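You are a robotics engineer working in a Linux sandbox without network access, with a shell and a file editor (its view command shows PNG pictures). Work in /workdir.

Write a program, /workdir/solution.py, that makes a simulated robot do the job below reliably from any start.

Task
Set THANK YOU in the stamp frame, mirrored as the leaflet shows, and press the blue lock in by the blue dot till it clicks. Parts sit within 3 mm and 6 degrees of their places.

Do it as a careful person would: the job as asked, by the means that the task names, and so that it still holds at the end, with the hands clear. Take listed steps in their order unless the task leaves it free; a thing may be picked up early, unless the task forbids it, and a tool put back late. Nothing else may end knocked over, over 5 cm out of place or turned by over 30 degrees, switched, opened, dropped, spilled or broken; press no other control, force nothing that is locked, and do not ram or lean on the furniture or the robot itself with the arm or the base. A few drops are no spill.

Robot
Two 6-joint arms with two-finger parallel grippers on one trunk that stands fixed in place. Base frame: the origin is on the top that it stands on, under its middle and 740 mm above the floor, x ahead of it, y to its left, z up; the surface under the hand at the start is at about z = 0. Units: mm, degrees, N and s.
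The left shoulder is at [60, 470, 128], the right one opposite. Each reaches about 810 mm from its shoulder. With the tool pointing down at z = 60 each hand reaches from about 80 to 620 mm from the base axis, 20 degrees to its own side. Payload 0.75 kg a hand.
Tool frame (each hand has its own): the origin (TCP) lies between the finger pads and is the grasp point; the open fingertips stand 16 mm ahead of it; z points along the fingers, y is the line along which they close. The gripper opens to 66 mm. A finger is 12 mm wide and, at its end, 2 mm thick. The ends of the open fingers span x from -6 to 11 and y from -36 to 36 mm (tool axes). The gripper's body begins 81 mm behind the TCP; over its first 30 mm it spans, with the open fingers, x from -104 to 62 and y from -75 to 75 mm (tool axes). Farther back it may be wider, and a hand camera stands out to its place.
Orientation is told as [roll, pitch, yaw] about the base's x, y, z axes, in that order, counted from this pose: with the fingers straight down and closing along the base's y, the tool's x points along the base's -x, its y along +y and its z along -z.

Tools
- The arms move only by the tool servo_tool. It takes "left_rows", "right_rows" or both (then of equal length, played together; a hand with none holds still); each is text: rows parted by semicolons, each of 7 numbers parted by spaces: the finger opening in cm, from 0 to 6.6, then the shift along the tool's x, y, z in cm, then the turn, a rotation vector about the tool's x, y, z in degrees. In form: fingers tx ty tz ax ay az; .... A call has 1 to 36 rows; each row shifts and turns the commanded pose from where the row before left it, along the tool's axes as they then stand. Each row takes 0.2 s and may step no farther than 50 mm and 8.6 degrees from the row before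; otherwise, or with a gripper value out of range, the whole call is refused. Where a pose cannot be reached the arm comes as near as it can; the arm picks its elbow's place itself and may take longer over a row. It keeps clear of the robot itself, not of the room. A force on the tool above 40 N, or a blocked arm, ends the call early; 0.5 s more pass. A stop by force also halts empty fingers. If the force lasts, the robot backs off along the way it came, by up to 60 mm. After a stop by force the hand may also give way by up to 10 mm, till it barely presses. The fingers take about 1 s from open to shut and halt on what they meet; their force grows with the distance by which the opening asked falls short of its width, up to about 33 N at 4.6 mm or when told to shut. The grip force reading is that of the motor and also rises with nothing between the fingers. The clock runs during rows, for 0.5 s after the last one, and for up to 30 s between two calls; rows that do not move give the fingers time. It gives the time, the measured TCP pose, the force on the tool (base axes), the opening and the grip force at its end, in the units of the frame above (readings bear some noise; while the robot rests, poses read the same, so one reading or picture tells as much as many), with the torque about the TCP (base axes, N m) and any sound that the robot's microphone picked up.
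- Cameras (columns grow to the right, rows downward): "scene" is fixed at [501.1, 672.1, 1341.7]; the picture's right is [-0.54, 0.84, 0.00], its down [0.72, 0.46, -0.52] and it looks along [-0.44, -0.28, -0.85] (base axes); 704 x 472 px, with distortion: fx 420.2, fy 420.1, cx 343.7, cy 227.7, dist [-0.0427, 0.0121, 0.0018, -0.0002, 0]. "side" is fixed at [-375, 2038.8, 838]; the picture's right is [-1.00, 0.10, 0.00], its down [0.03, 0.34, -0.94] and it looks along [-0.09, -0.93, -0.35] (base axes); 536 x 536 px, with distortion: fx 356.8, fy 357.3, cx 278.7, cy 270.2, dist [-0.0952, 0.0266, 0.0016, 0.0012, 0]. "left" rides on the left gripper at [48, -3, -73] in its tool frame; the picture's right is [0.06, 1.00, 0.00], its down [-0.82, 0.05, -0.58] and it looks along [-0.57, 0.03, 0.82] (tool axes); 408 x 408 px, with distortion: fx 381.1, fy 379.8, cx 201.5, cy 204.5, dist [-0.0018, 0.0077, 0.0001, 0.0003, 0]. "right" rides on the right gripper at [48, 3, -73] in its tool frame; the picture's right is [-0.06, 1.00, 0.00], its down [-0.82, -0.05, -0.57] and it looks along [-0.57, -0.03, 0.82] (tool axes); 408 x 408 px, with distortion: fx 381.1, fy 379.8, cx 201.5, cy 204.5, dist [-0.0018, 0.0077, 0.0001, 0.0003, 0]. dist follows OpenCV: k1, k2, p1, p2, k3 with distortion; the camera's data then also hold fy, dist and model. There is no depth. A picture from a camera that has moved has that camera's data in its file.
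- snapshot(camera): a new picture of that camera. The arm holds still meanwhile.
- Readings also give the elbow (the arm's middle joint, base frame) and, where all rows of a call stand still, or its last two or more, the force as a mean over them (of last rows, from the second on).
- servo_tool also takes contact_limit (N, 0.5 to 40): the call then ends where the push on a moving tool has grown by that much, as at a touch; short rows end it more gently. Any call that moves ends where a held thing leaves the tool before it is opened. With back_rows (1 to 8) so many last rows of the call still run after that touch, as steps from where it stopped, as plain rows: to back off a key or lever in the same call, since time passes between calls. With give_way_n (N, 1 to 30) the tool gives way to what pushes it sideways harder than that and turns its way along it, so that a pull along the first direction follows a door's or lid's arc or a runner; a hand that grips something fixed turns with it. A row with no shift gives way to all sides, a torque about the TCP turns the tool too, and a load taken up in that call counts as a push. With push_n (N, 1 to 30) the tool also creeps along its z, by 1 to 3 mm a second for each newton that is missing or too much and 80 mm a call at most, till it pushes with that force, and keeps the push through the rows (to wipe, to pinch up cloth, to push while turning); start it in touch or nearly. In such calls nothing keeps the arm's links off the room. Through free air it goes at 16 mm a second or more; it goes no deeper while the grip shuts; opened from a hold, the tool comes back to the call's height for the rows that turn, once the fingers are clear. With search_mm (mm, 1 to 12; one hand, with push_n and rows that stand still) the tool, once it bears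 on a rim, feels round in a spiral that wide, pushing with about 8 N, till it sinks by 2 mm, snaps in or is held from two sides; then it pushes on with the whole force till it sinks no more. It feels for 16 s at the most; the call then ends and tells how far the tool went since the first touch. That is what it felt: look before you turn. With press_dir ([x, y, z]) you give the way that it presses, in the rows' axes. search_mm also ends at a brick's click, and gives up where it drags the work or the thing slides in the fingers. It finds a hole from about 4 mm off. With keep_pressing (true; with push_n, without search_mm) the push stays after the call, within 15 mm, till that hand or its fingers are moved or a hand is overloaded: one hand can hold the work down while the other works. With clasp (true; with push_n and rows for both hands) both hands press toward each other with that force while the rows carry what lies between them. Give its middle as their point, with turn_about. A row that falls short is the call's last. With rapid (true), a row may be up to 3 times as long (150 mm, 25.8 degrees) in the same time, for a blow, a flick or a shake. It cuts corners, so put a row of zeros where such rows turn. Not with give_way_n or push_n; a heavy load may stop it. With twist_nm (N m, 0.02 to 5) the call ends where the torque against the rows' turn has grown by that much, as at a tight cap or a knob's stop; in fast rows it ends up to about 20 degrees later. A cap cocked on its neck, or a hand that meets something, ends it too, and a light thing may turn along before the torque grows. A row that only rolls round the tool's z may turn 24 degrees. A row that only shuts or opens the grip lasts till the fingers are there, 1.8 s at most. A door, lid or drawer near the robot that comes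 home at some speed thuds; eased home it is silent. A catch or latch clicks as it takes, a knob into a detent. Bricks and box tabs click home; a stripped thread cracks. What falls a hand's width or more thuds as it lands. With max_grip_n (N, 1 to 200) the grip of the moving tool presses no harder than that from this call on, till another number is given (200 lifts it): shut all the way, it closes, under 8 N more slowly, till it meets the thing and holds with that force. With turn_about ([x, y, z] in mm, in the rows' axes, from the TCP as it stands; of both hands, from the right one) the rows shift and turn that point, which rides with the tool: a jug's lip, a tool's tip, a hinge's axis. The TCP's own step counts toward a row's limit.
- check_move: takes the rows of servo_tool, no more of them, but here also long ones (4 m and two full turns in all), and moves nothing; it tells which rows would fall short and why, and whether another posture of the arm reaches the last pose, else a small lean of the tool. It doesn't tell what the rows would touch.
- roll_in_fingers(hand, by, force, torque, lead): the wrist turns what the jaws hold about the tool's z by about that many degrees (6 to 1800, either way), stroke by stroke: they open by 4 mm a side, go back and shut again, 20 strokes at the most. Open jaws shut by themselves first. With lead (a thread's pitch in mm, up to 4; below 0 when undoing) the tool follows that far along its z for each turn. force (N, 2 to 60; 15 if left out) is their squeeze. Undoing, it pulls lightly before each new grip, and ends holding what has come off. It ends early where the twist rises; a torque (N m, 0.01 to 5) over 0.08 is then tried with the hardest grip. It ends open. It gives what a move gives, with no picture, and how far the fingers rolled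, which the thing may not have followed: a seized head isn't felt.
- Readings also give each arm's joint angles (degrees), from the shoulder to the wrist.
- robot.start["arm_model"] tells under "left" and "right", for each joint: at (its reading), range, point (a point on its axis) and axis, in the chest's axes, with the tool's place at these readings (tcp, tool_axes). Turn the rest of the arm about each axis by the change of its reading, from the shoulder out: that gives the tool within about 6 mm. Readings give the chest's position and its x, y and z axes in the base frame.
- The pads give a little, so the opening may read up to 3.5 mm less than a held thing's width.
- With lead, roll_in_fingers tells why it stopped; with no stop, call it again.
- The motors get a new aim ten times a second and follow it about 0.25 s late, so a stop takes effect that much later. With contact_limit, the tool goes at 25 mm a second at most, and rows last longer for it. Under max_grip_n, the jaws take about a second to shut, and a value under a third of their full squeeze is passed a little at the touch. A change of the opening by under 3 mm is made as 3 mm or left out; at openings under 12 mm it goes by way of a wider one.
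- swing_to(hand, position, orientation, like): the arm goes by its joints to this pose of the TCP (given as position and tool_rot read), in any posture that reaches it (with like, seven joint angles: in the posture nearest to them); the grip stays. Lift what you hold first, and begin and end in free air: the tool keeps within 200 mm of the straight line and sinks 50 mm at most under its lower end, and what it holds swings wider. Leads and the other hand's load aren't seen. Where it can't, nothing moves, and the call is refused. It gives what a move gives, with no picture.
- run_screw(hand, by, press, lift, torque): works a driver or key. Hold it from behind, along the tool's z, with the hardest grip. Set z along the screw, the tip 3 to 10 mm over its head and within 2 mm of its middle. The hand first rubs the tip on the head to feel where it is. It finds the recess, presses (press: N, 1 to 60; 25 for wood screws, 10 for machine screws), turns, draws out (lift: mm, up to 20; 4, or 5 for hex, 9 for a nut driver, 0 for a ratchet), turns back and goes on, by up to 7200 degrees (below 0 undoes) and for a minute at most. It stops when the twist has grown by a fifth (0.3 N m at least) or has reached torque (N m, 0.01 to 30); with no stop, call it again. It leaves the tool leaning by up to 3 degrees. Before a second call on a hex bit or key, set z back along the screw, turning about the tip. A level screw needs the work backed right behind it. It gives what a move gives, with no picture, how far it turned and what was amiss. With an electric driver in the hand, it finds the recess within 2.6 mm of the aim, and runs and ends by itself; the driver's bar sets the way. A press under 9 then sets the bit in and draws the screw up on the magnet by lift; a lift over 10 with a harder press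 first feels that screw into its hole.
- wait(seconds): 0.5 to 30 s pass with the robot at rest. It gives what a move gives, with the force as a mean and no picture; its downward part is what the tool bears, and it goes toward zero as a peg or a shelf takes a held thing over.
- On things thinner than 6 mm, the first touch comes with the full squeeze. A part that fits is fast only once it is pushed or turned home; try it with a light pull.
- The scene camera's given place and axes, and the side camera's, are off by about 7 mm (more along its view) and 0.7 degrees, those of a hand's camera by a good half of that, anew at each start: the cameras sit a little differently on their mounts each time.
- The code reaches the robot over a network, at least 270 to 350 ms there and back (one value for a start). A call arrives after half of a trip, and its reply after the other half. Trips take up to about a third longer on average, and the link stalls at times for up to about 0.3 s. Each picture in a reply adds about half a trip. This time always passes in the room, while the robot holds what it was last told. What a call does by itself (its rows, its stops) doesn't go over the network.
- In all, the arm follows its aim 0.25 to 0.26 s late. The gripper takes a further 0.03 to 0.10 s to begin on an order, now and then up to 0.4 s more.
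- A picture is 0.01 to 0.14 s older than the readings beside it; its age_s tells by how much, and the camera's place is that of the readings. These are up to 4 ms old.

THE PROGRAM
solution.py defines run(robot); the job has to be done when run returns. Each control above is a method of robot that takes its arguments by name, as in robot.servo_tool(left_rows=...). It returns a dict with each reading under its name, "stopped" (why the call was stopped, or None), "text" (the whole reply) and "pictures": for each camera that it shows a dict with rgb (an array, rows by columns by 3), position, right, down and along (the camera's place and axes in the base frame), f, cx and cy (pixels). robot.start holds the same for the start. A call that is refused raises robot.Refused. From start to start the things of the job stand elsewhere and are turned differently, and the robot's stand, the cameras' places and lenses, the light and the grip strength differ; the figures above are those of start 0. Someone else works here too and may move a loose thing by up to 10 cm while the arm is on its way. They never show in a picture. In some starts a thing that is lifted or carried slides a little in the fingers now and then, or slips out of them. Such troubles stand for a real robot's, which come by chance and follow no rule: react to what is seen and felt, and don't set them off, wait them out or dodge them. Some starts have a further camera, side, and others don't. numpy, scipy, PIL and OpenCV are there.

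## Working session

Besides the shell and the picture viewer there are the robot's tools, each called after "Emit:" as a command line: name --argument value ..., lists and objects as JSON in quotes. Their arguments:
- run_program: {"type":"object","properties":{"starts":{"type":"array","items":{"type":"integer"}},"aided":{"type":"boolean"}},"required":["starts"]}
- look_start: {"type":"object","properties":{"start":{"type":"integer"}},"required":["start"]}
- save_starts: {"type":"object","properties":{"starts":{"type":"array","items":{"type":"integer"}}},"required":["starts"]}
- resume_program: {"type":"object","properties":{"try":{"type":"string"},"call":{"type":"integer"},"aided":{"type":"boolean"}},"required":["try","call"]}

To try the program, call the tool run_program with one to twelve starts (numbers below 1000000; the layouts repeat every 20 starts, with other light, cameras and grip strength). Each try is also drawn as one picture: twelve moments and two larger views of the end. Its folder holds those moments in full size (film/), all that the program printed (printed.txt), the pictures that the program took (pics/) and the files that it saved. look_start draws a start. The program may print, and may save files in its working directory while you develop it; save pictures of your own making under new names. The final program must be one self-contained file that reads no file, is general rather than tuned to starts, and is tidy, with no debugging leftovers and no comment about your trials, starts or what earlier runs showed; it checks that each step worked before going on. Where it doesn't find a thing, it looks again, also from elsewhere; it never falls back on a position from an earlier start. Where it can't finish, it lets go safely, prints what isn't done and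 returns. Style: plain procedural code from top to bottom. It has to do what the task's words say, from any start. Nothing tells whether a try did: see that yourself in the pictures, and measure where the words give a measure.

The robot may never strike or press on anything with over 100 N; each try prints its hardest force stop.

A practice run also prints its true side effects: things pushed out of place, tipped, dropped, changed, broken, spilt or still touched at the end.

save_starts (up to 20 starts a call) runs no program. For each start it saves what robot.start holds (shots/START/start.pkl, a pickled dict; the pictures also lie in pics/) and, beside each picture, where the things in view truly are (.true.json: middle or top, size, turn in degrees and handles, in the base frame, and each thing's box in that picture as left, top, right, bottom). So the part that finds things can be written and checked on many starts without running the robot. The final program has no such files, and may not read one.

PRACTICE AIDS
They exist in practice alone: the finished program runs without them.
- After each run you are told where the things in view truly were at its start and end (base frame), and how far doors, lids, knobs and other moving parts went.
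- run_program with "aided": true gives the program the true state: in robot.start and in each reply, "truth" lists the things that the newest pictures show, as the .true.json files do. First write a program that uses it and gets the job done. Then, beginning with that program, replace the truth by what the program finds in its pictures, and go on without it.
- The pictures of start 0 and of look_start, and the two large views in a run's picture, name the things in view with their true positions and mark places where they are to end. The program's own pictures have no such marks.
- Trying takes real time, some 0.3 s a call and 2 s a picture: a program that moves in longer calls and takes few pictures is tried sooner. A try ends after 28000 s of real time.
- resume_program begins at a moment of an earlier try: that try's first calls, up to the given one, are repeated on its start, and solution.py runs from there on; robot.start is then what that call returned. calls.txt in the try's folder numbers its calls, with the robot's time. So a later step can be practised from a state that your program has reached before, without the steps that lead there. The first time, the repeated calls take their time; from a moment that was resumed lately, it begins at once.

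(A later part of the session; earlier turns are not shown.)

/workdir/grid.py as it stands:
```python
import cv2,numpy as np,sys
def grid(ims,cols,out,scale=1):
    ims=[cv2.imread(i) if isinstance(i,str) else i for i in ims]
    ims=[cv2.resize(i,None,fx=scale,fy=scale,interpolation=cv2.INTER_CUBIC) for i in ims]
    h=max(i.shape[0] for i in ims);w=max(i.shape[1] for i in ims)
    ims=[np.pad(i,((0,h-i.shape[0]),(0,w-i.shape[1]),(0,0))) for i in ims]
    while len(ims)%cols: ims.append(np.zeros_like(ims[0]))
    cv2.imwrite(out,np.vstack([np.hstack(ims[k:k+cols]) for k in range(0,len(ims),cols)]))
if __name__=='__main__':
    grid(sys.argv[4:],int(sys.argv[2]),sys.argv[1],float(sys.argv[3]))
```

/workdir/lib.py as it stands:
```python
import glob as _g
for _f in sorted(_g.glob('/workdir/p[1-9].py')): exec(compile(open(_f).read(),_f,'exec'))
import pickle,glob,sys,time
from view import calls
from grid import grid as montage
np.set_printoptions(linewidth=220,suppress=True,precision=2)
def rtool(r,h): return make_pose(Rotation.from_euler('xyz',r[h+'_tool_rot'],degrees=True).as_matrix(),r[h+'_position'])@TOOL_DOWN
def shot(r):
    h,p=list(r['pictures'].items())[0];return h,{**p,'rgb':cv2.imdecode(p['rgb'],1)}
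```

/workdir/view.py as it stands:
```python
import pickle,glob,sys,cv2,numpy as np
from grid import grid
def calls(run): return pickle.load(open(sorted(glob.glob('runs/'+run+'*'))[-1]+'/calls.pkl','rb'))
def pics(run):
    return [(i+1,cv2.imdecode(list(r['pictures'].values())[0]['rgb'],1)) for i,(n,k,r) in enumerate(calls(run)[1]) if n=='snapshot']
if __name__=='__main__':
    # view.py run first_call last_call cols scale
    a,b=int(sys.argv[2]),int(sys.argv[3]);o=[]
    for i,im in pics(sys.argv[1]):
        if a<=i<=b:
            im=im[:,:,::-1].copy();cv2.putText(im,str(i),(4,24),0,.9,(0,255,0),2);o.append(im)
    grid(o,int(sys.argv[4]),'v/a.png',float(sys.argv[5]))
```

```bash
cd /workdir && ls && wc -l p*.py dev*.py lib.py && cat p1.py
```

```text
__pycache__
build.sh
cal1.pkl
cal13.pkl
cal5.pkl
cal9.pkl
calib2.py
col.py
dev.py
devhooks.py
devtail.py
grid.py
letters.pkl
lib.py
mkdata.py
mlib.py
old
p1.py
p2.py
p3.py
p4.py
p9.py
pics
runs
shots
show.py
solution.py
start0
summ.py
t_finger.py
t_finger2.py
v
view.py
xlib.py
  203 p1.py
  173 p2.py
  228 p3.py
  187 p4.py
   41 p9.py
  112 dev.py
    4 devhooks.py
   44 devtail.py
    9 lib.py
 1001 total
"""Sets THANK YOU in the stamp frame and presses the blue lock in.

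The hand cameras do all the seeing. The arms are calibrated on the frame and its
board, the parts are found by fitting their edges, and each part is then stood
up or handed over as needed, lowered into the channel and slid up to the last.

Lengths are in mm and angles in radians. Poses are 4 x 4 matrices, singly or in
stacks. A part's x runs along the line of type, its y is the letter's up and its
z points out of the printing face. The frame's axes are those of a set letter.
"""
import functools
import itertools
from types import SimpleNamespace

import cv2
import numpy as np
from scipy.optimize import least_squares
from scipy.spatial.transform import Rotation

DEG = np.pi / 180
X, Y, Z = np.eye(3)
CORNERS = np.array(list(itertools.product([-0.5, 0.5], repeat=3)))

# The parts, in the order in which they are set, starting away from the blue dot.
LINE = ['T', 'H', 'A', 'N', 'K', 'spacer', 'Y', 'O', 'U', 'lock']
LETTER_WIDTHS = dict(T=18, H=20, A=24, N=22, K=19, Y=23, O=25, U=21, E=17, L=16, W=30)
SIZES = {name: np.array([width, 28.0, 33.0]) for name, width in LETTER_WIDTHS.items()}
SIZES.update(spacer=np.array([12.0, 28.0, 28.0]), lock=np.array([16.0, 28.0, 29.0]))
ARC = np.column_stack([np.cos(np.linspace(0, 2 * np.pi, 33)), np.sin(np.linspace(0, 2 * np.pi, 33))])
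# The strokes of the mirrored letters, in a square from -1 to 1.
STROKES = dict(
    A=[[(-1, -1), (0, 1), (1, -1)], [(-0.67, -0.35), (0.67, -0.35)]],
    E=[[(-1, 1), (1, 1), (1, -1), (-1, -1)], [(1, 0), (-0.65, 0)]],
    H=[[(-1, 1), (-1, -1)], [(1, 1), (1, -1)], [(-1, 0), (1, 0)]],
    K=[[(1, 1), (1, -1)], [(-1, 1), (1, -0.2)], [(0.35, 0.19), (-1, -1)]],
    L=[[(1, 1), (1, -1), (-1, -1)]],
    N=[[(-1, 1), (-1, -1), (1, 1), (1, -1)]],
    O=[ARC],
    T=[[(-1, 1), (1, 1)], [(0, 1), (0, -1)]],
    U=[[(-1, 1), *(ARC[16:] * [1, 0.7] - [0, 0.3]), (1, 1)]],
    W=[[(-1, 1), (-0.5, -1), (0, 0.6), (0.5, -1), (1, 1)]],
    Y=[[(-1, 1), (0, 0), (1, 1)], [(0, 0), (0, -1)]])
INK_HEIGHT = 17.8
BOARD_SIZE = np.array([540.0, 280.0, 12.0])
FRAME_SIZE = np.array([230.0, 52.0, 26.0])
CHANNEL_SIZE = np.array([201.2, 28.5, 14.5])
DOT_X = -108.9
BOARD_TOP = BOARD_SIZE[2]
FRAME_TOP = BOARD_TOP + FRAME_SIZE[2]
CHANNEL_FLOOR = FRAME_TOP - CHANNEL_SIZE[2]
PARTS_TOP = 48.0

# The arms.
SIDE = dict(left=1, right=-1)
UPPER_ARM, FOREARM, WRIST_TO_TCP = np.hypot(300, 60), 300.0, 200.0
ELBOW_KINK = np.arctan2(60, 300)
TOOL_DOWN = np.diag([-1.0, 1.0, -1.0, 1.0])
WIDE_OPEN = 66.0
FINGERTIP = np.array([3.3, 0.0, 16.0])
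# Cross-sections of a finger: the tool's z, its span in x, and its span in y beyond half the opening.
FINGER_SECTIONS = [(16, (-1.6, 8.3), (0, 2.1)), (-30, (-17.5, 18), (4.2, 20.4)), (-60, (-30, 27), (6, 27))]
# The gripper's rail, motor, camera and wrist, as opposite corners in the tool's axes.
HAND_BOXES = [((-32, -78, -104), (26, 78, -76)), ((-104, -24, -135), (-30, 24, -84)),
              ((36, -16, -100), (64, 16, -64)), ((-36, -32, -230), (36, 32, -104))]
# Reading minus command of a joint that has just been turning forward, and backward.
FRICTION_LAG = np.array([[-0.2, -0.6, -0.8, -0.3, -0.35, -0.35], [0.2, 1.7, 0.55, 0.35, 0.45, 0.35]]) * DEG
PARKED = np.array([0, -15, 105, 0, 90, 0]) * DEG


# ---------------------------------------------------------------- geometry

def make_pose(rotation=np.eye(3), position=(0, 0, 0)):
    rotation, position = np.asarray(rotation, float), np.asarray(position, float)
    pose = np.zeros(np.broadcast_shapes(rotation.shape[:-2], position.shape[:-1]) + (4, 4))
    pose[..., :3, :3], pose[..., :3, 3], pose[..., 3, 3] = rotation, position, 1
    return pose


def shift(vector):
    return make_pose(position=vector)


def turn(axis, angle=1.0):
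    """The pose that turns about an axis, or by a rotation vector."""
    vector = np.asarray(axis) * np.asarray(angle)[..., None]
    matrices = Rotation.from_rotvec(vector.reshape(-1, 3)).as_matrix()
    return make_pose(matrices.reshape(vector.shape + (3,)))


def invert(pose):
    back = np.swapaxes(pose[..., :3, :3], -1, -2)
    return make_pose(back, -(back @ pose[..., :3, 3:])[..., 0])


def carry(pose, points):
    """Points given in a pose's axes, in the axes that the pose is given in."""
    return points @ np.swapaxes(pose[..., :3, :3], -1, -2) + pose[..., None, :3, 3]


def nudge(pose, step):
    """A pose shifted and turned on the spot by six numbers in the base's axes."""
    rotation = turn(step[..., 3:6])[..., :3, :3] @ pose[..., :3, :3]
    return make_pose(rotation, pose[..., :3, 3] + step[..., :3])


def difference(pose, origin):
    """The step that nudges origin to pose."""
    rotation = pose[..., :3, :3] @ np.swapaxes(origin[..., :3, :3], -1, -2)
    vector = Rotation.from_matrix(rotation.reshape(-1, 3, 3)).as_rotvec()
    return np.concatenate([pose[..., :3, 3] - origin[..., :3, 3],
                           vector.reshape(rotation.shape[:-1])], -1)


def length(vector):
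    return np.linalg.norm(vector, axis=-1)


def unit(vector):
    return vector / (length(vector)[..., None] + 1e-12)


def ramp(value, low, high):
    """0 at low, 1 at high."""
    return np.clip((value - low) / (high - low), 0, 1)


def grid(*axes):
    return np.array(list(itertools.product(*axes)), float)


def box_distance(points, pose, size):
    """How far points lie outside a box; negative inside."""
    beyond = np.abs((points - pose[:3, 3]) @ pose[:3, :3]) - size / 2
    return length(np.maximum(beyond, 0)) + np.minimum(beyond.max(-1), 0)


# ---------------------------------------------------------------- kinematics

def shoulder(hand):
    return np.array([60.0, 470.0 * SIDE[hand], 128.0])


def forward(hand, joints):
    swing, lift, elbow, twist, bend, roll = np.moveaxis(joints, -1, 0)
    upper = turn(Z, swing) @ turn(Y, lift + ELBOW_KINK)
    fore = turn(Z, swing) @ turn(Y, lift + elbow)
    tool = fore @ turn(Z, twist) @ turn(Y, bend) @ turn(Z, roll)
    tool[..., :3, 3] = (shoulder(hand) + UPPER_ARM * upper[..., :3, 2]
                        + FOREARM * fore[..., :3, 2] + WRIST_TO_TCP * tool[..., :3, 2])
    return tool


def inverse(hand, tool):
    """Joint angles with the elbow up; the arm is stretched where the pose is too far."""
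    wrist = tool[..., :3, 3] - WRIST_TO_TCP * tool[..., :3, 2] - shoulder(hand)
    cosine = (length(wrist) ** 2 - UPPER_ARM ** 2 - FOREARM ** 2) / (2 * UPPER_ARM * FOREARM)
    fold = np.arccos(np.clip(cosine, -1, 1))
    swing = np.arctan2(wrist[..., 1], wrist[..., 0])
    lift = (np.arctan2(length(wrist[..., :2]), wrist[..., 2])
            - np.arctan2(FOREARM * np.sin(fold), UPPER_ARM + FOREARM * np.cos(fold)))
    rest = turn(Y, -lift - fold) @ turn(Z, -swing) @ tool
    return np.stack([swing, lift - ELBOW_KINK, fold + ELBOW_KINK,
                     np.arctan2(rest[..., 1, 2], rest[..., 0, 2]),
                     np.arccos(np.clip(rest[..., 2, 2], -1, 1)),
                     np.arctan2(rest[..., 2, 1], -rest[..., 2, 0])], -1)


def joint_errors(joints, calibration):
    """How far the joints truly stand from their readings: offsets, and sag under gravity."""
    _, lift, elbow, twist, bend, _ = np.moveaxis(joints, -1, 0)
    upper, fore = np.sin(lift + ELBOW_KINK), np.sin(lift + elbow)
    tool = np.cos(lift + elbow) * np.cos(twist) * np.sin(bend) + fore * np.cos(bend)
    loads = np.stack([0.6 * upper + 0.36 * fore + 0.1 * tool - 0.8, 0.9 * fore + 0.25 * tool - 0.8,
                      np.sin(twist) * np.sin(bend), tool], -1)
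    errors = np.broadcast_to(calibration[:6], joints.shape).copy()
    errors[..., 1:5] += loads * calibration[6:10]
    return errors


def true_pose(arm, joints):
    return forward(arm.hand, joints + joint_errors(joints, arm.calibration))


def joints_for(arm, tool):
    joints = inverse(arm.hand, tool)
    return joints - joint_errors(joints - joint_errors(joints, arm.calibration), arm.calibration)


def nominal_mount(hand):
    side = SIDE[hand]
    return shift([47.8, -3 * side, -73.7]) @ turn(Z, (90 - 3.45 * side) * DEG) @ turn(X, -35.1 * DEG)


def camera_mount(arm):
    return nudge(nominal_mount(arm.hand), arm.calibration[10:])


def strain(joints):
    """A cost that grows toward the limits of the joints and is infinite beyond them."""
    low = np.array([-120, -45, 22, -95, 15, -169]) * DEG
    high = np.array([120, 80, 140, 95, 119, 169]) * DEG
    margin = np.minimum(joints - low, high - joints) / (np.array([10, 10, 25, 50, 12, 15]) * DEG)
    return np.where((margin > 0).all(-1), (np.clip(1 - margin, 0, 1) ** 2).sum(-1), np.inf)
```

```bash
cd /workdir && cat p2.py p3.py
```

```text
# ---------------------------------------------------------------- clearance

def box_surface(low, high, spacing):
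    low, high = np.array(low, float), np.array(high, float)
    points = grid(*[np.linspace(a, b, int((b - a) / spacing) + 2) for a, b in zip(low, high)])
    return points[((points == low) | (points == high)).any(1)]


def finger_points(opening):
    points = []
    for side in (-1, 1):
        tip, middle, root = finger_corners(opening, side).reshape(3, 4, 3)
        rings = [tip + (middle - tip) * part for part in (0, 0.13, 0.27, 0.45, 0.7, 1)] + [(middle + root) / 2, root]
        points += rings + [(ring[:2].mean(0), ring[2:].mean(0)) for ring in rings[2:]]
    return np.vstack(points)


def body_points():
    points = np.vstack([box_surface(low, high, 26) for low, high in HAND_BOXES[:3]])
    return np.vstack([points[points[:, 2] > -120], box_surface(*HAND_BOXES[3], 70)])


def slab(top):
    return shift([300, 0, top - 100]), np.array([3000, 3000, 200])


def obstacles(world, skip=None):
    """The boxes that a hand keeps clear of, as poses and sizes."""
    boxes = [slab(world.floor), (shift([-20, 0, 500]), np.array([140, 140, 1000])), world.leaflet]
    if world.frame is not None:
        boxes += [(world.board, BOARD_SIZE), (world.frame, FRAME_SIZE)]
        boxes += [(world.frame @ shift([0, 0, -9]), np.array(size)) for size in ([252, 30, 8], [30, 74, 8])]
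    return boxes + [(thing.pose, thing.size) for thing in world.things if thing is not skip]


def clearance(tools, points, boxes):
    """The least distance, up to 30 mm, from points that ride on each tool pose to the boxes."""
    middle = (points.min(0) + points.max(0)) / 2
    radius = length(points - middle).max()
    middles = carry(tools, middle[None])[:, 0]
    gaps = np.full(len(tools), 30.0)
    for pose, size in boxes:
        near = box_distance(middles, pose, size) < radius + 30
        if near.any():
            local = carry((invert(pose) @ tools[near]).astype(np.float32), points.astype(np.float32))
            beyond = np.abs(local) - (size / 2).astype(np.float32)
            gaps[near] = np.minimum(gaps[near], beyond.max(-1).min(-1))
    return gaps


def hand_points(arm):
    """The gripper with whatever it holds."""
    points = [finger_points(arm.width), body_points()]
    if arm.held is not None:
        points.append(carry(arm.grip, CORNERS * arm.held.size))
    return np.vstack(points)


# ---------------------------------------------------------------- moving

def note_reply(world, reply):
    world.reply = reply
    for arm in world.arms:
        rotation = Rotation.from_euler('xyz', reply[arm.hand + '_tool_rot'], degrees=True).as_matrix()
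        arm.reading = make_pose(rotation, reply[arm.hand + '_position']) @ TOOL_DOWN
        arm.joints = inverse(arm.hand, arm.reading)
        arm.width = float(np.clip(reply[arm.hand + '_gripper_width'], 0, WIDE_OPEN))


def whereabouts(arm):
    """The tool's true pose. The skew is how its last picture's pose differed from its reading."""
    return true_pose(arm, inverse(arm.hand, nudge(arm.reading, arm.skew)))


def play(world, arm, commands, **options):
    """Runs through commanded joint angles, a row each. False if the robot ended the move early."""
    poses = forward(arm.hand, np.vstack([arm.command, commands]))
    steps = difference(invert(poses[:-1]) @ poses[1:], np.eye(4)) / [10, 10, 10, DEG, DEG, DEG]
    rows = [' '.join(f'{value:.4f}' for value in [arm.opening / 10, *step]) for step in steps]
    for first in range(0, len(rows), 36):
        note_reply(world, world.robot.servo_tool(**{arm.hand + '_rows': ';'.join(rows[first:first + 36])}, **options))
        if world.reply['stopped'] or 'out of reach' in world.reply['text']:
            arm.command, arm.in_step = arm.joints, False
            return False
    arm.command = commands[-1]
    return True


def set_fingers(world, arm, opening):
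    arm.opening = opening
    play(world, arm, arm.command[None])


def swing(world, arm, joints):
    """Goes to joint angles by an absolute command, so that the rows which follow start from a known pose."""
    tool = forward(arm.hand, joints)
    angles = Rotation.from_matrix((tool @ TOOL_DOWN)[:3, :3]).as_euler('xyz', degrees=True)
    try:
        note_reply(world, world.robot.swing_to(hand=arm.hand, position=tool[:3, 3].tolist(), orientation=angles.tolist(),
                                               like=list(world.reply[arm.hand + '_joint angles'])))
    except world.robot.Refused:
        return
    arm.in_step = not world.reply['stopped']
    arm.command = joints if arm.in_step else arm.joints


def route(world, arm, goal):
    """Rows through joint space to the goal, arched as high as it takes to stay clear of everything."""
    parts = np.linspace(0, 1, 61)[:, None]
    boxes, points, best = obstacles(world, arm.held) + [slab(PARTS_TOP)], hand_points(arm), None
    for lift, elbow in [(0, 0), (-5, 0), (-12, 6), (-22, 16), (-35, 35)]:
        arch = np.sqrt(np.abs(np.sin(np.pi * parts))) * np.array([0, lift, elbow, 0, 0, 0]) * DEG
        path = arm.command + parts * (goal - arm.command) + arch
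        gaps = clearance(true_pose(arm, path + FRICTION_LAG.mean(0)), points, boxes)
        if best is None or gaps.min() > best[0]:
            best = gaps.min(), path
        if gaps.min() >= min(gaps[0], gaps[-1], 24) - 2:
            break
    poses = forward(arm.hand, best[1])
    steps = difference(poses[1:], poses[:-1])
    effort = np.r_[0, np.cumsum(np.maximum(length(steps[:, :3]) / 44, length(steps[:, 3:]) / (8 * DEG)) + 1e-6)]
    pace = np.r_[0.5, np.ones(int(effort[-1])), 0.5, 0.15]
    marks = np.cumsum(pace) / pace.sum() * effort[-1]
    return np.column_stack([np.interp(marks, effort, angles) for angles in best[1].T])


def move_joints(world, arm, joints):
    """A move through free air, which begins by parking the other arm."""
    other = world.arms[arm is world.arms[0]]
    if np.abs(joints - PARKED).max() > 1e-6 and np.abs(other.joints - PARKED).max() > 8 * DEG:
        move_joints(world, other, PARKED)
    arm.skew = np.zeros(6)
    for _ in range(3):
        if not arm.in_step:
            swing(world, arm, arm.joints - [0, 3 * DEG, 0, 0, 0, 0])
        lag = arm.lag.mean(0) + 0.35 * (arm.lag[0] - arm.lag[1]) * np.clip((joints - arm.joints) / DEG, -1, 1)
        if play(world, arm, route(world, arm, joints - lag)):
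            return


def travel(world, arm, tool):
    move_joints(world, arm, joints_for(arm, tool))


def glide(world, arm, tool, pace=8.0, touching=False):
    """A straight move at a pace in mm a row. Each joint is led by the lag that its friction causes,
    and that lag is learnt anew unless the move may end against something."""
    here = whereabouts(arm)
    way = difference(tool, here)
    count = int(max(length(way[:3]) / pace, length(way[3:]) / (4 * DEG))) + 1
    parts = np.cumsum(np.r_[np.ones(count), 0.3]) / (count + 0.3)
    goals = forward(arm.hand, joints_for(arm, nudge(here, way * parts[:, None])))
    goals = inverse(arm.hand, nudge(goals, -arm.skew))
    sense = goals[-1] - arm.joints
    side, share = (sense < 0).astype(int), ramp(np.abs(sense), 0.02 * DEG, 0.1 * DEG)
    lag = share * arm.lag[side, range(6)] + (1 - share) * (arm.joints - arm.command)
    commands = goals - lag
    catch_up = np.abs(commands[0] - arm.command).max() / (2.5 * DEG)
    lead_in = np.linspace(arm.command, commands[0], int(catch_up) + 2)[1:-1]
    arrived = play(world, arm, np.vstack([lead_in, commands]))
    if arrived and not touching:
        found = np.clip(arm.joints - arm.command, *(FRICTION_LAG[side, range(6)] + [[-1.2 * DEG], [1.2 * DEG]]))
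        arm.lag[side, range(6)] += 0.7 * share * (found - arm.lag[side, range(6)])
    return arrived


def look(world, arm):
    shot = world.robot.snapshot(camera=arm.hand)['pictures'][arm.hand]
    view = make_view(arm, shot, arm.width)
    arm.skew = difference(forward(arm.hand, view.joints), arm.reading)
    return view


# ---------------------------------------------------------------- pictures

def make_view(arm, shot, opening):
    """A picture with its joint angles, its colour channels and blurred copies for edge finding."""
    camera = make_pose(np.array([shot['right'], shot['down'], shot['along']]).T, shot['position'])
    rgb = shot['rgb'].astype(np.float32)
    red, green, blue = np.moveaxis(rgb, -1, 0)
    opponent = np.dstack([rgb.mean(2), 1.2 * (red - blue), 3 * (green - (red + blue) / 2)])
    logs = np.log(cv2.GaussianBlur(rgb, (0, 0), 1.0) + 6)
    tints = np.dstack([logs.mean(2), logs[..., 0] - logs[..., 2],
                       logs[..., 1] - (logs[..., 0] + logs[..., 2]) / 2])
    view = SimpleNamespace(arm=arm, opening=opening, shape=rgb.shape[:2], tints=tints,
                           joints=inverse(arm.hand, camera @ invert(nominal_mount(arm.hand))),
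                           focal=np.array([shot['f'], shot.get('fy', shot['f'])]),
                           centre=np.array([shot['cx'], shot['cy']]),
                           sharp=cv2.GaussianBlur(opponent, (0, 0), 0.9),
                           soft=cv2.GaussianBlur(opponent, (0, 0), 1.8))
    aim_view(view)
    return view


def aim_view(view):
    """Places the view's camera by the arm's calibration and masks the fingers."""
    view.tool = true_pose(view.arm, view.joints)
    view.camera = view.tool @ camera_mount(view.arm)
    fingers = [carry(view.tool, finger_corners(view.opening, side)) for side in (-1, 1)]
    view.free = ~cover(view, fingers, 4)


def read_colours(view):
    """Maps of the materials, from the tints as they differ from the board's grey."""
    light, warmth, green = np.moveaxis(view.tints - view.arm.grey, -1, 0)
    plain = view.free & (warmth < 0.15) & (warmth > -0.5)
    view.light = light - np.median(light[plain if plain.sum() > 2000 else view.free])
    view.warm = ramp(warmth, 0.1, 0.28) * ramp(green, 0.36, 0.26)
    view.wood = view.warm * ramp(green, 0.01, 0.05)
    view.blue = ramp(warmth, -0.5, -0.8)
    view.white = ramp(np.abs(warmth), 0.3, 0.18)
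    view.grey = ramp(warmth, -0.24, -0.12) * ramp(warmth, 0.35, 0.2)


def project(view, points):
    local = (points - view.camera[:3, 3]) @ view.camera[:3, :3]
    return local[..., :2] / np.maximum(local[..., 2:], 1) * view.focal + view.centre


def backproject(view, pixels, height):
    rays = np.concatenate([(pixels - view.centre) / view.focal, np.ones_like(pixels[..., :1])], -1)
    rays = rays @ view.camera[:3, :3].T
    return view.camera[:3, 3] + rays * (height - view.camera[2, 3]) / np.minimum(rays[..., 2:], -0.05)


def cover(view, solids, margin):
    """The pixels that convex solids, given by their corners, cover."""
    mask = np.zeros(view.shape, np.uint8)
    for corners in solids:
        ahead = (corners - view.camera[:3, 3]) @ view.camera[:3, 2] > 5
        if ahead.sum() > 2:
            pixels = np.round(project(view, corners[ahead]).clip(-5000, 5000)).astype(np.int32)
            cv2.fillConvexPoly(mask, cv2.convexHull(pixels), 1)
    return cv2.dilate(mask, cv2.getStructuringElement(cv2.MORPH_ELLIPSE, (2 * margin + 1,) * 2)) > 0


def depth_map(view, boxes):
    """How far the view reaches in each pixel before it meets a box or a finger."""
    depth = np.where(view.free, 5000, 0).astype(np.float32)
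    for pose, size in boxes:
        rows, columns = np.nonzero(cover(view, [carry(pose, CORNERS * size)], 0))
        eye = invert(pose) @ view.camera
        rays = np.column_stack([(np.column_stack([columns, rows]) - view.centre) / view.focal, np.ones(len(rows))])
        rays = rays @ eye[:3, :3].T + 1e-9
        entry = ((-np.sign(rays) * size / 2 - eye[:3, 3]) / rays).max(1)
        depth[rows, columns] = np.minimum(depth[rows, columns], entry)
    return cv2.erode(depth, np.ones((3, 3), np.uint8))


def in_sight(view, depth, points):
    reach = sample(depth, project(view, points), cv2.BORDER_CONSTANT, cv2.INTER_NEAREST)
    distance = (points - view.camera[:3, 3]) @ view.camera[:3, 2]
    return (distance > 10) & (distance < reach + 5)


def sample(image, pixels, border=cv2.BORDER_REPLICATE, method=cv2.INTER_LINEAR):
    rows = pixels.reshape(len(pixels), -1, 2).astype(np.float32)
    values = cv2.remap(image.astype(np.float32, copy=False), rows, None, method, borderMode=border)
    return values.reshape(pixels.shape[:-1] + image.shape[2:])


def inside(mask, pixels):
    return sample(mask, pixels, cv2.BORDER_CONSTANT) > 0.5


# ---------------------------------------------------------------- edge models

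def edge_line(start, end, spacing, faces, outward, contrast=0):
    """Samples along an edge. Each holds its point, its stretch of the edge, the normals of the two
    faces that meet there, the way out of the material, and 1 where the material is the darker side."""
    start, end = np.asarray(start, float), np.asarray(end, float)
    count = max(1, round(length(end - start) / spacing))
    step = (end - start) / count
    return [[start + (k + 0.5) * step, step, *faces, outward, [contrast] * 3] for k in range(count)]


def box_edges(size, spacing, bevel=0.0):
    edges = []
    for axis, first, second in itertools.product(range(3), (-1, 1), (-1, 1)):
        along, one, other = np.roll(np.eye(3), -axis, 0) * [[1], [first], [second]]
        middle, half = (one + other) * (size / 2 - bevel), along * (size / 2 - 1)
        edges += edge_line(middle - half, middle + half, spacing, (one, other), one + other)
    return edges


def loop_edges(points, height, spacing, contrast=0):
    """The edges of a flat marking whose outline runs anticlockwise."""
    points = np.column_stack([points, np.full(len(points), height)])
    return [edge for start, end in zip(points, np.roll(points, -1, 0))
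            for edge in edge_line(start, end, spacing, (Z, Z), np.cross(end - start, Z), contrast)]


def frame_edges():
    angles = np.linspace(0, 2 * np.pi, 10, endpoint=False)
    dot = np.column_stack([DOT_X + 3.7 * np.cos(angles), 3.7 * np.sin(angles)])
    mouth = np.array([[1, 1], [-1, 1], [-1, -1], [1, -1]]) * [102.1, 15.6]
    top = FRAME_SIZE[2] / 2
    return np.array(box_edges(FRAME_SIZE, 7) + loop_edges(dot, top, 5) + loop_edges(mouth, top, 9))


@functools.cache
def ink_picture(letter):
    """A letter's face at 8 pixels a mm, with y growing along the rows."""
    picture = np.zeros((257, 257), np.uint8)
    for stroke in STROKES[letter]:
        points = np.array(stroke) * [LETTER_WIDTHS[letter] / 2 - 4, 9.5] * 8 + 128
        cv2.polylines(picture, [np.round(points).astype(np.int32)], False, 1, 25)
    return picture


@functools.cache
def part_edges(name):
    edges = box_edges(SIZES[name], 4, 0.25)
    if name in STROKES:
        for contour in cv2.findContours(ink_picture(name), cv2.RETR_LIST, cv2.CHAIN_APPROX_NONE)[0]:
            edges += loop_edges((contour[::-22, 0] - 128) / 8, INK_HEIGHT, 4, 1)
    return np.array(edges)


def finger_corners(opening, side):
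    """The corners of a finger's cross-sections in the tool's axes, from the tip back."""
    corners = [[x, y + opening / 2, z] for z, xs, ys in FINGER_SECTIONS for y in ys for x in xs]
    return np.array(corners) * [1, side, 1]


def finger_edges(opening):
    edges = []
    for side in (-1, 1):
        corners = finger_corners(opening, side)
        for start, end, part, outward in [(0, 1, 1, -side * Y), (0, 4, 0.6, -side * Y), (3, 7, 0.4, X)]:
            end = corners[start] + part * (corners[end] - corners[start])
            edges += edge_line(corners[start], end, 1.2, (-Z, -Z), outward, 1)
    return np.array(edges)


# ---------------------------------------------------------------- edge fitting

def match_edges(view, edges, poses, stretch, reach, depth, material):
    """Looks across each edge sample of each pose for the picture's edge, about reach pixels away.
    Gives its offset, how sure it is, the sample's weight and how the offset follows the pose."""
    point, along, one, other, outward, contrast = np.moveaxis(edges, 1, 0)
    axes = np.swapaxes(poses[:, :3, :3], 1, 2)
    local = point * np.column_stack([stretch, np.ones((len(poses), 2))])[:, None]
    ray = (axes @ (view.camera[:3, 3] - poses[:, :3, 3])[..., None])[:, None, :, 0] - local
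    distance = length(ray)
    facing = np.stack([(ray * one).sum(-1), (ray * other).sum(-1)]) / distance
    outline = facing.min(0) < 0
    plane = np.cross(ray, along)
    plane = plane * np.sign((plane * outward).sum(-1))[..., None] @ axes
    arm = local @ axes
    points = arm + poses[:, None, :3, 3]
    pixels = project(view, points)
    across = plane @ view.camera[:3, :2]
    scale = view.focal.mean() / np.maximum((points - view.camera[:3, 3]) @ view.camera[:3, 2], 1)
    gradient = unit(plane) * (scale * length(plane) / (length(across) + 1e-9))[..., None]
    slope = np.concatenate([gradient, np.cross(arm, gradient),
                            ((gradient * axes[:, None, 0]).sum(-1) * point[:, 0])[..., None]], -1)
    weight = scale * length(plane) / distance * in_sight(view, depth, points)
    weight *= np.where(outline, facing.max(0) > 0, 0.6 * ramp(facing.min(0), 0.1, 0.3))

    pitch = max(0.8, reach / 3)
    offsets = np.arange(-8, 9) * pitch if reach > 1.3 else np.arange(-5, 6) * pitch
    line = pixels[:, :, None] + unit(across)[:, :, None] * offsets[:, None]
    colours = sample(view.soft if pitch > 1.5 else view.sharp, line)
    change = colours[:, :, 2:] - colours[:, :, :-2]
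    strength = length(change) / (colours[..., 0].mean(-1, keepdims=True) + 25) / np.sqrt(pitch)
    before, peak, after = strength[..., :-2], strength[..., 1:-1], strength[..., 2:]
    sure = peak ** 2 / (peak ** 2 + 0.08 ** 2) * (peak >= before) * (peak > after)
    sure *= (contrast[:, :1] == 0) | (change[:, :, 1:-1, 0] > 0)
    if material is not None:
        within = sample(material, line)
        sure *= np.where(outline[..., None], within[..., :-4] * (1 - 0.6 * within[..., 4:]), 1)
    offset = offsets[2:-2] + pitch * np.clip((after - before) / (4 * peak - 2 * before - 2 * after + 1e-9), -0.5, 0.5)
    best = (sure * np.exp(-0.5 * (offset / reach) ** 2)).argmax(-1)[..., None]
    return np.take_along_axis(offset, best, -1)[..., 0], np.take_along_axis(sure, best, -1)[..., 0], weight, slope


def fit_edges(view, edges, starts, spread, reaches, depth, material=None, stretch=None):
    """Pulls each starting pose onto the picture's edges, within a spread of shift, turn and stretch.
    The score tells how much of the edges in view was found, and seen how many pixels that is."""
    poses = starts
    stretch = first_stretch = np.ones(len(starts)) if stretch is None else stretch
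    prior = 1 / np.maximum(spread, 1e-5) ** 2 * np.ones((len(starts), 7))
    for reach in reaches:
        offset, sure, weight, slope = match_edges(view, edges, poses, stretch, reach, depth, material)
        moved = np.column_stack([difference(poses, starts), stretch - first_stretch])
        step = np.zeros_like(moved)
        for width in (2 * reach, 0.7 * reach):
            miss = offset - (slope @ step[..., None])[..., 0]
            trust = 0.2 * weight * sure / (1 + (miss / width) ** 2) ** 2 / reach ** 2
            weighted = np.swapaxes(slope * trust[..., None], 1, 2)
            information = weighted @ slope
            step = np.linalg.solve(information + prior[:, None] * np.eye(7),
                                   weighted @ offset[..., None] - (prior * moved)[..., None])[..., 0]
        poses, stretch = nudge(poses, step), stretch + step[:, 6]
    miss = offset - (slope @ step[..., None])[..., 0]
    seen = weight.sum(1)
    score = (weight * sure * np.exp(-0.5 * (miss / reaches[-1]) ** 2)).sum(1) / (seen + 10)
    return SimpleNamespace(poses=poses, stretch=stretch, score=score, seen=seen, information=information)
```

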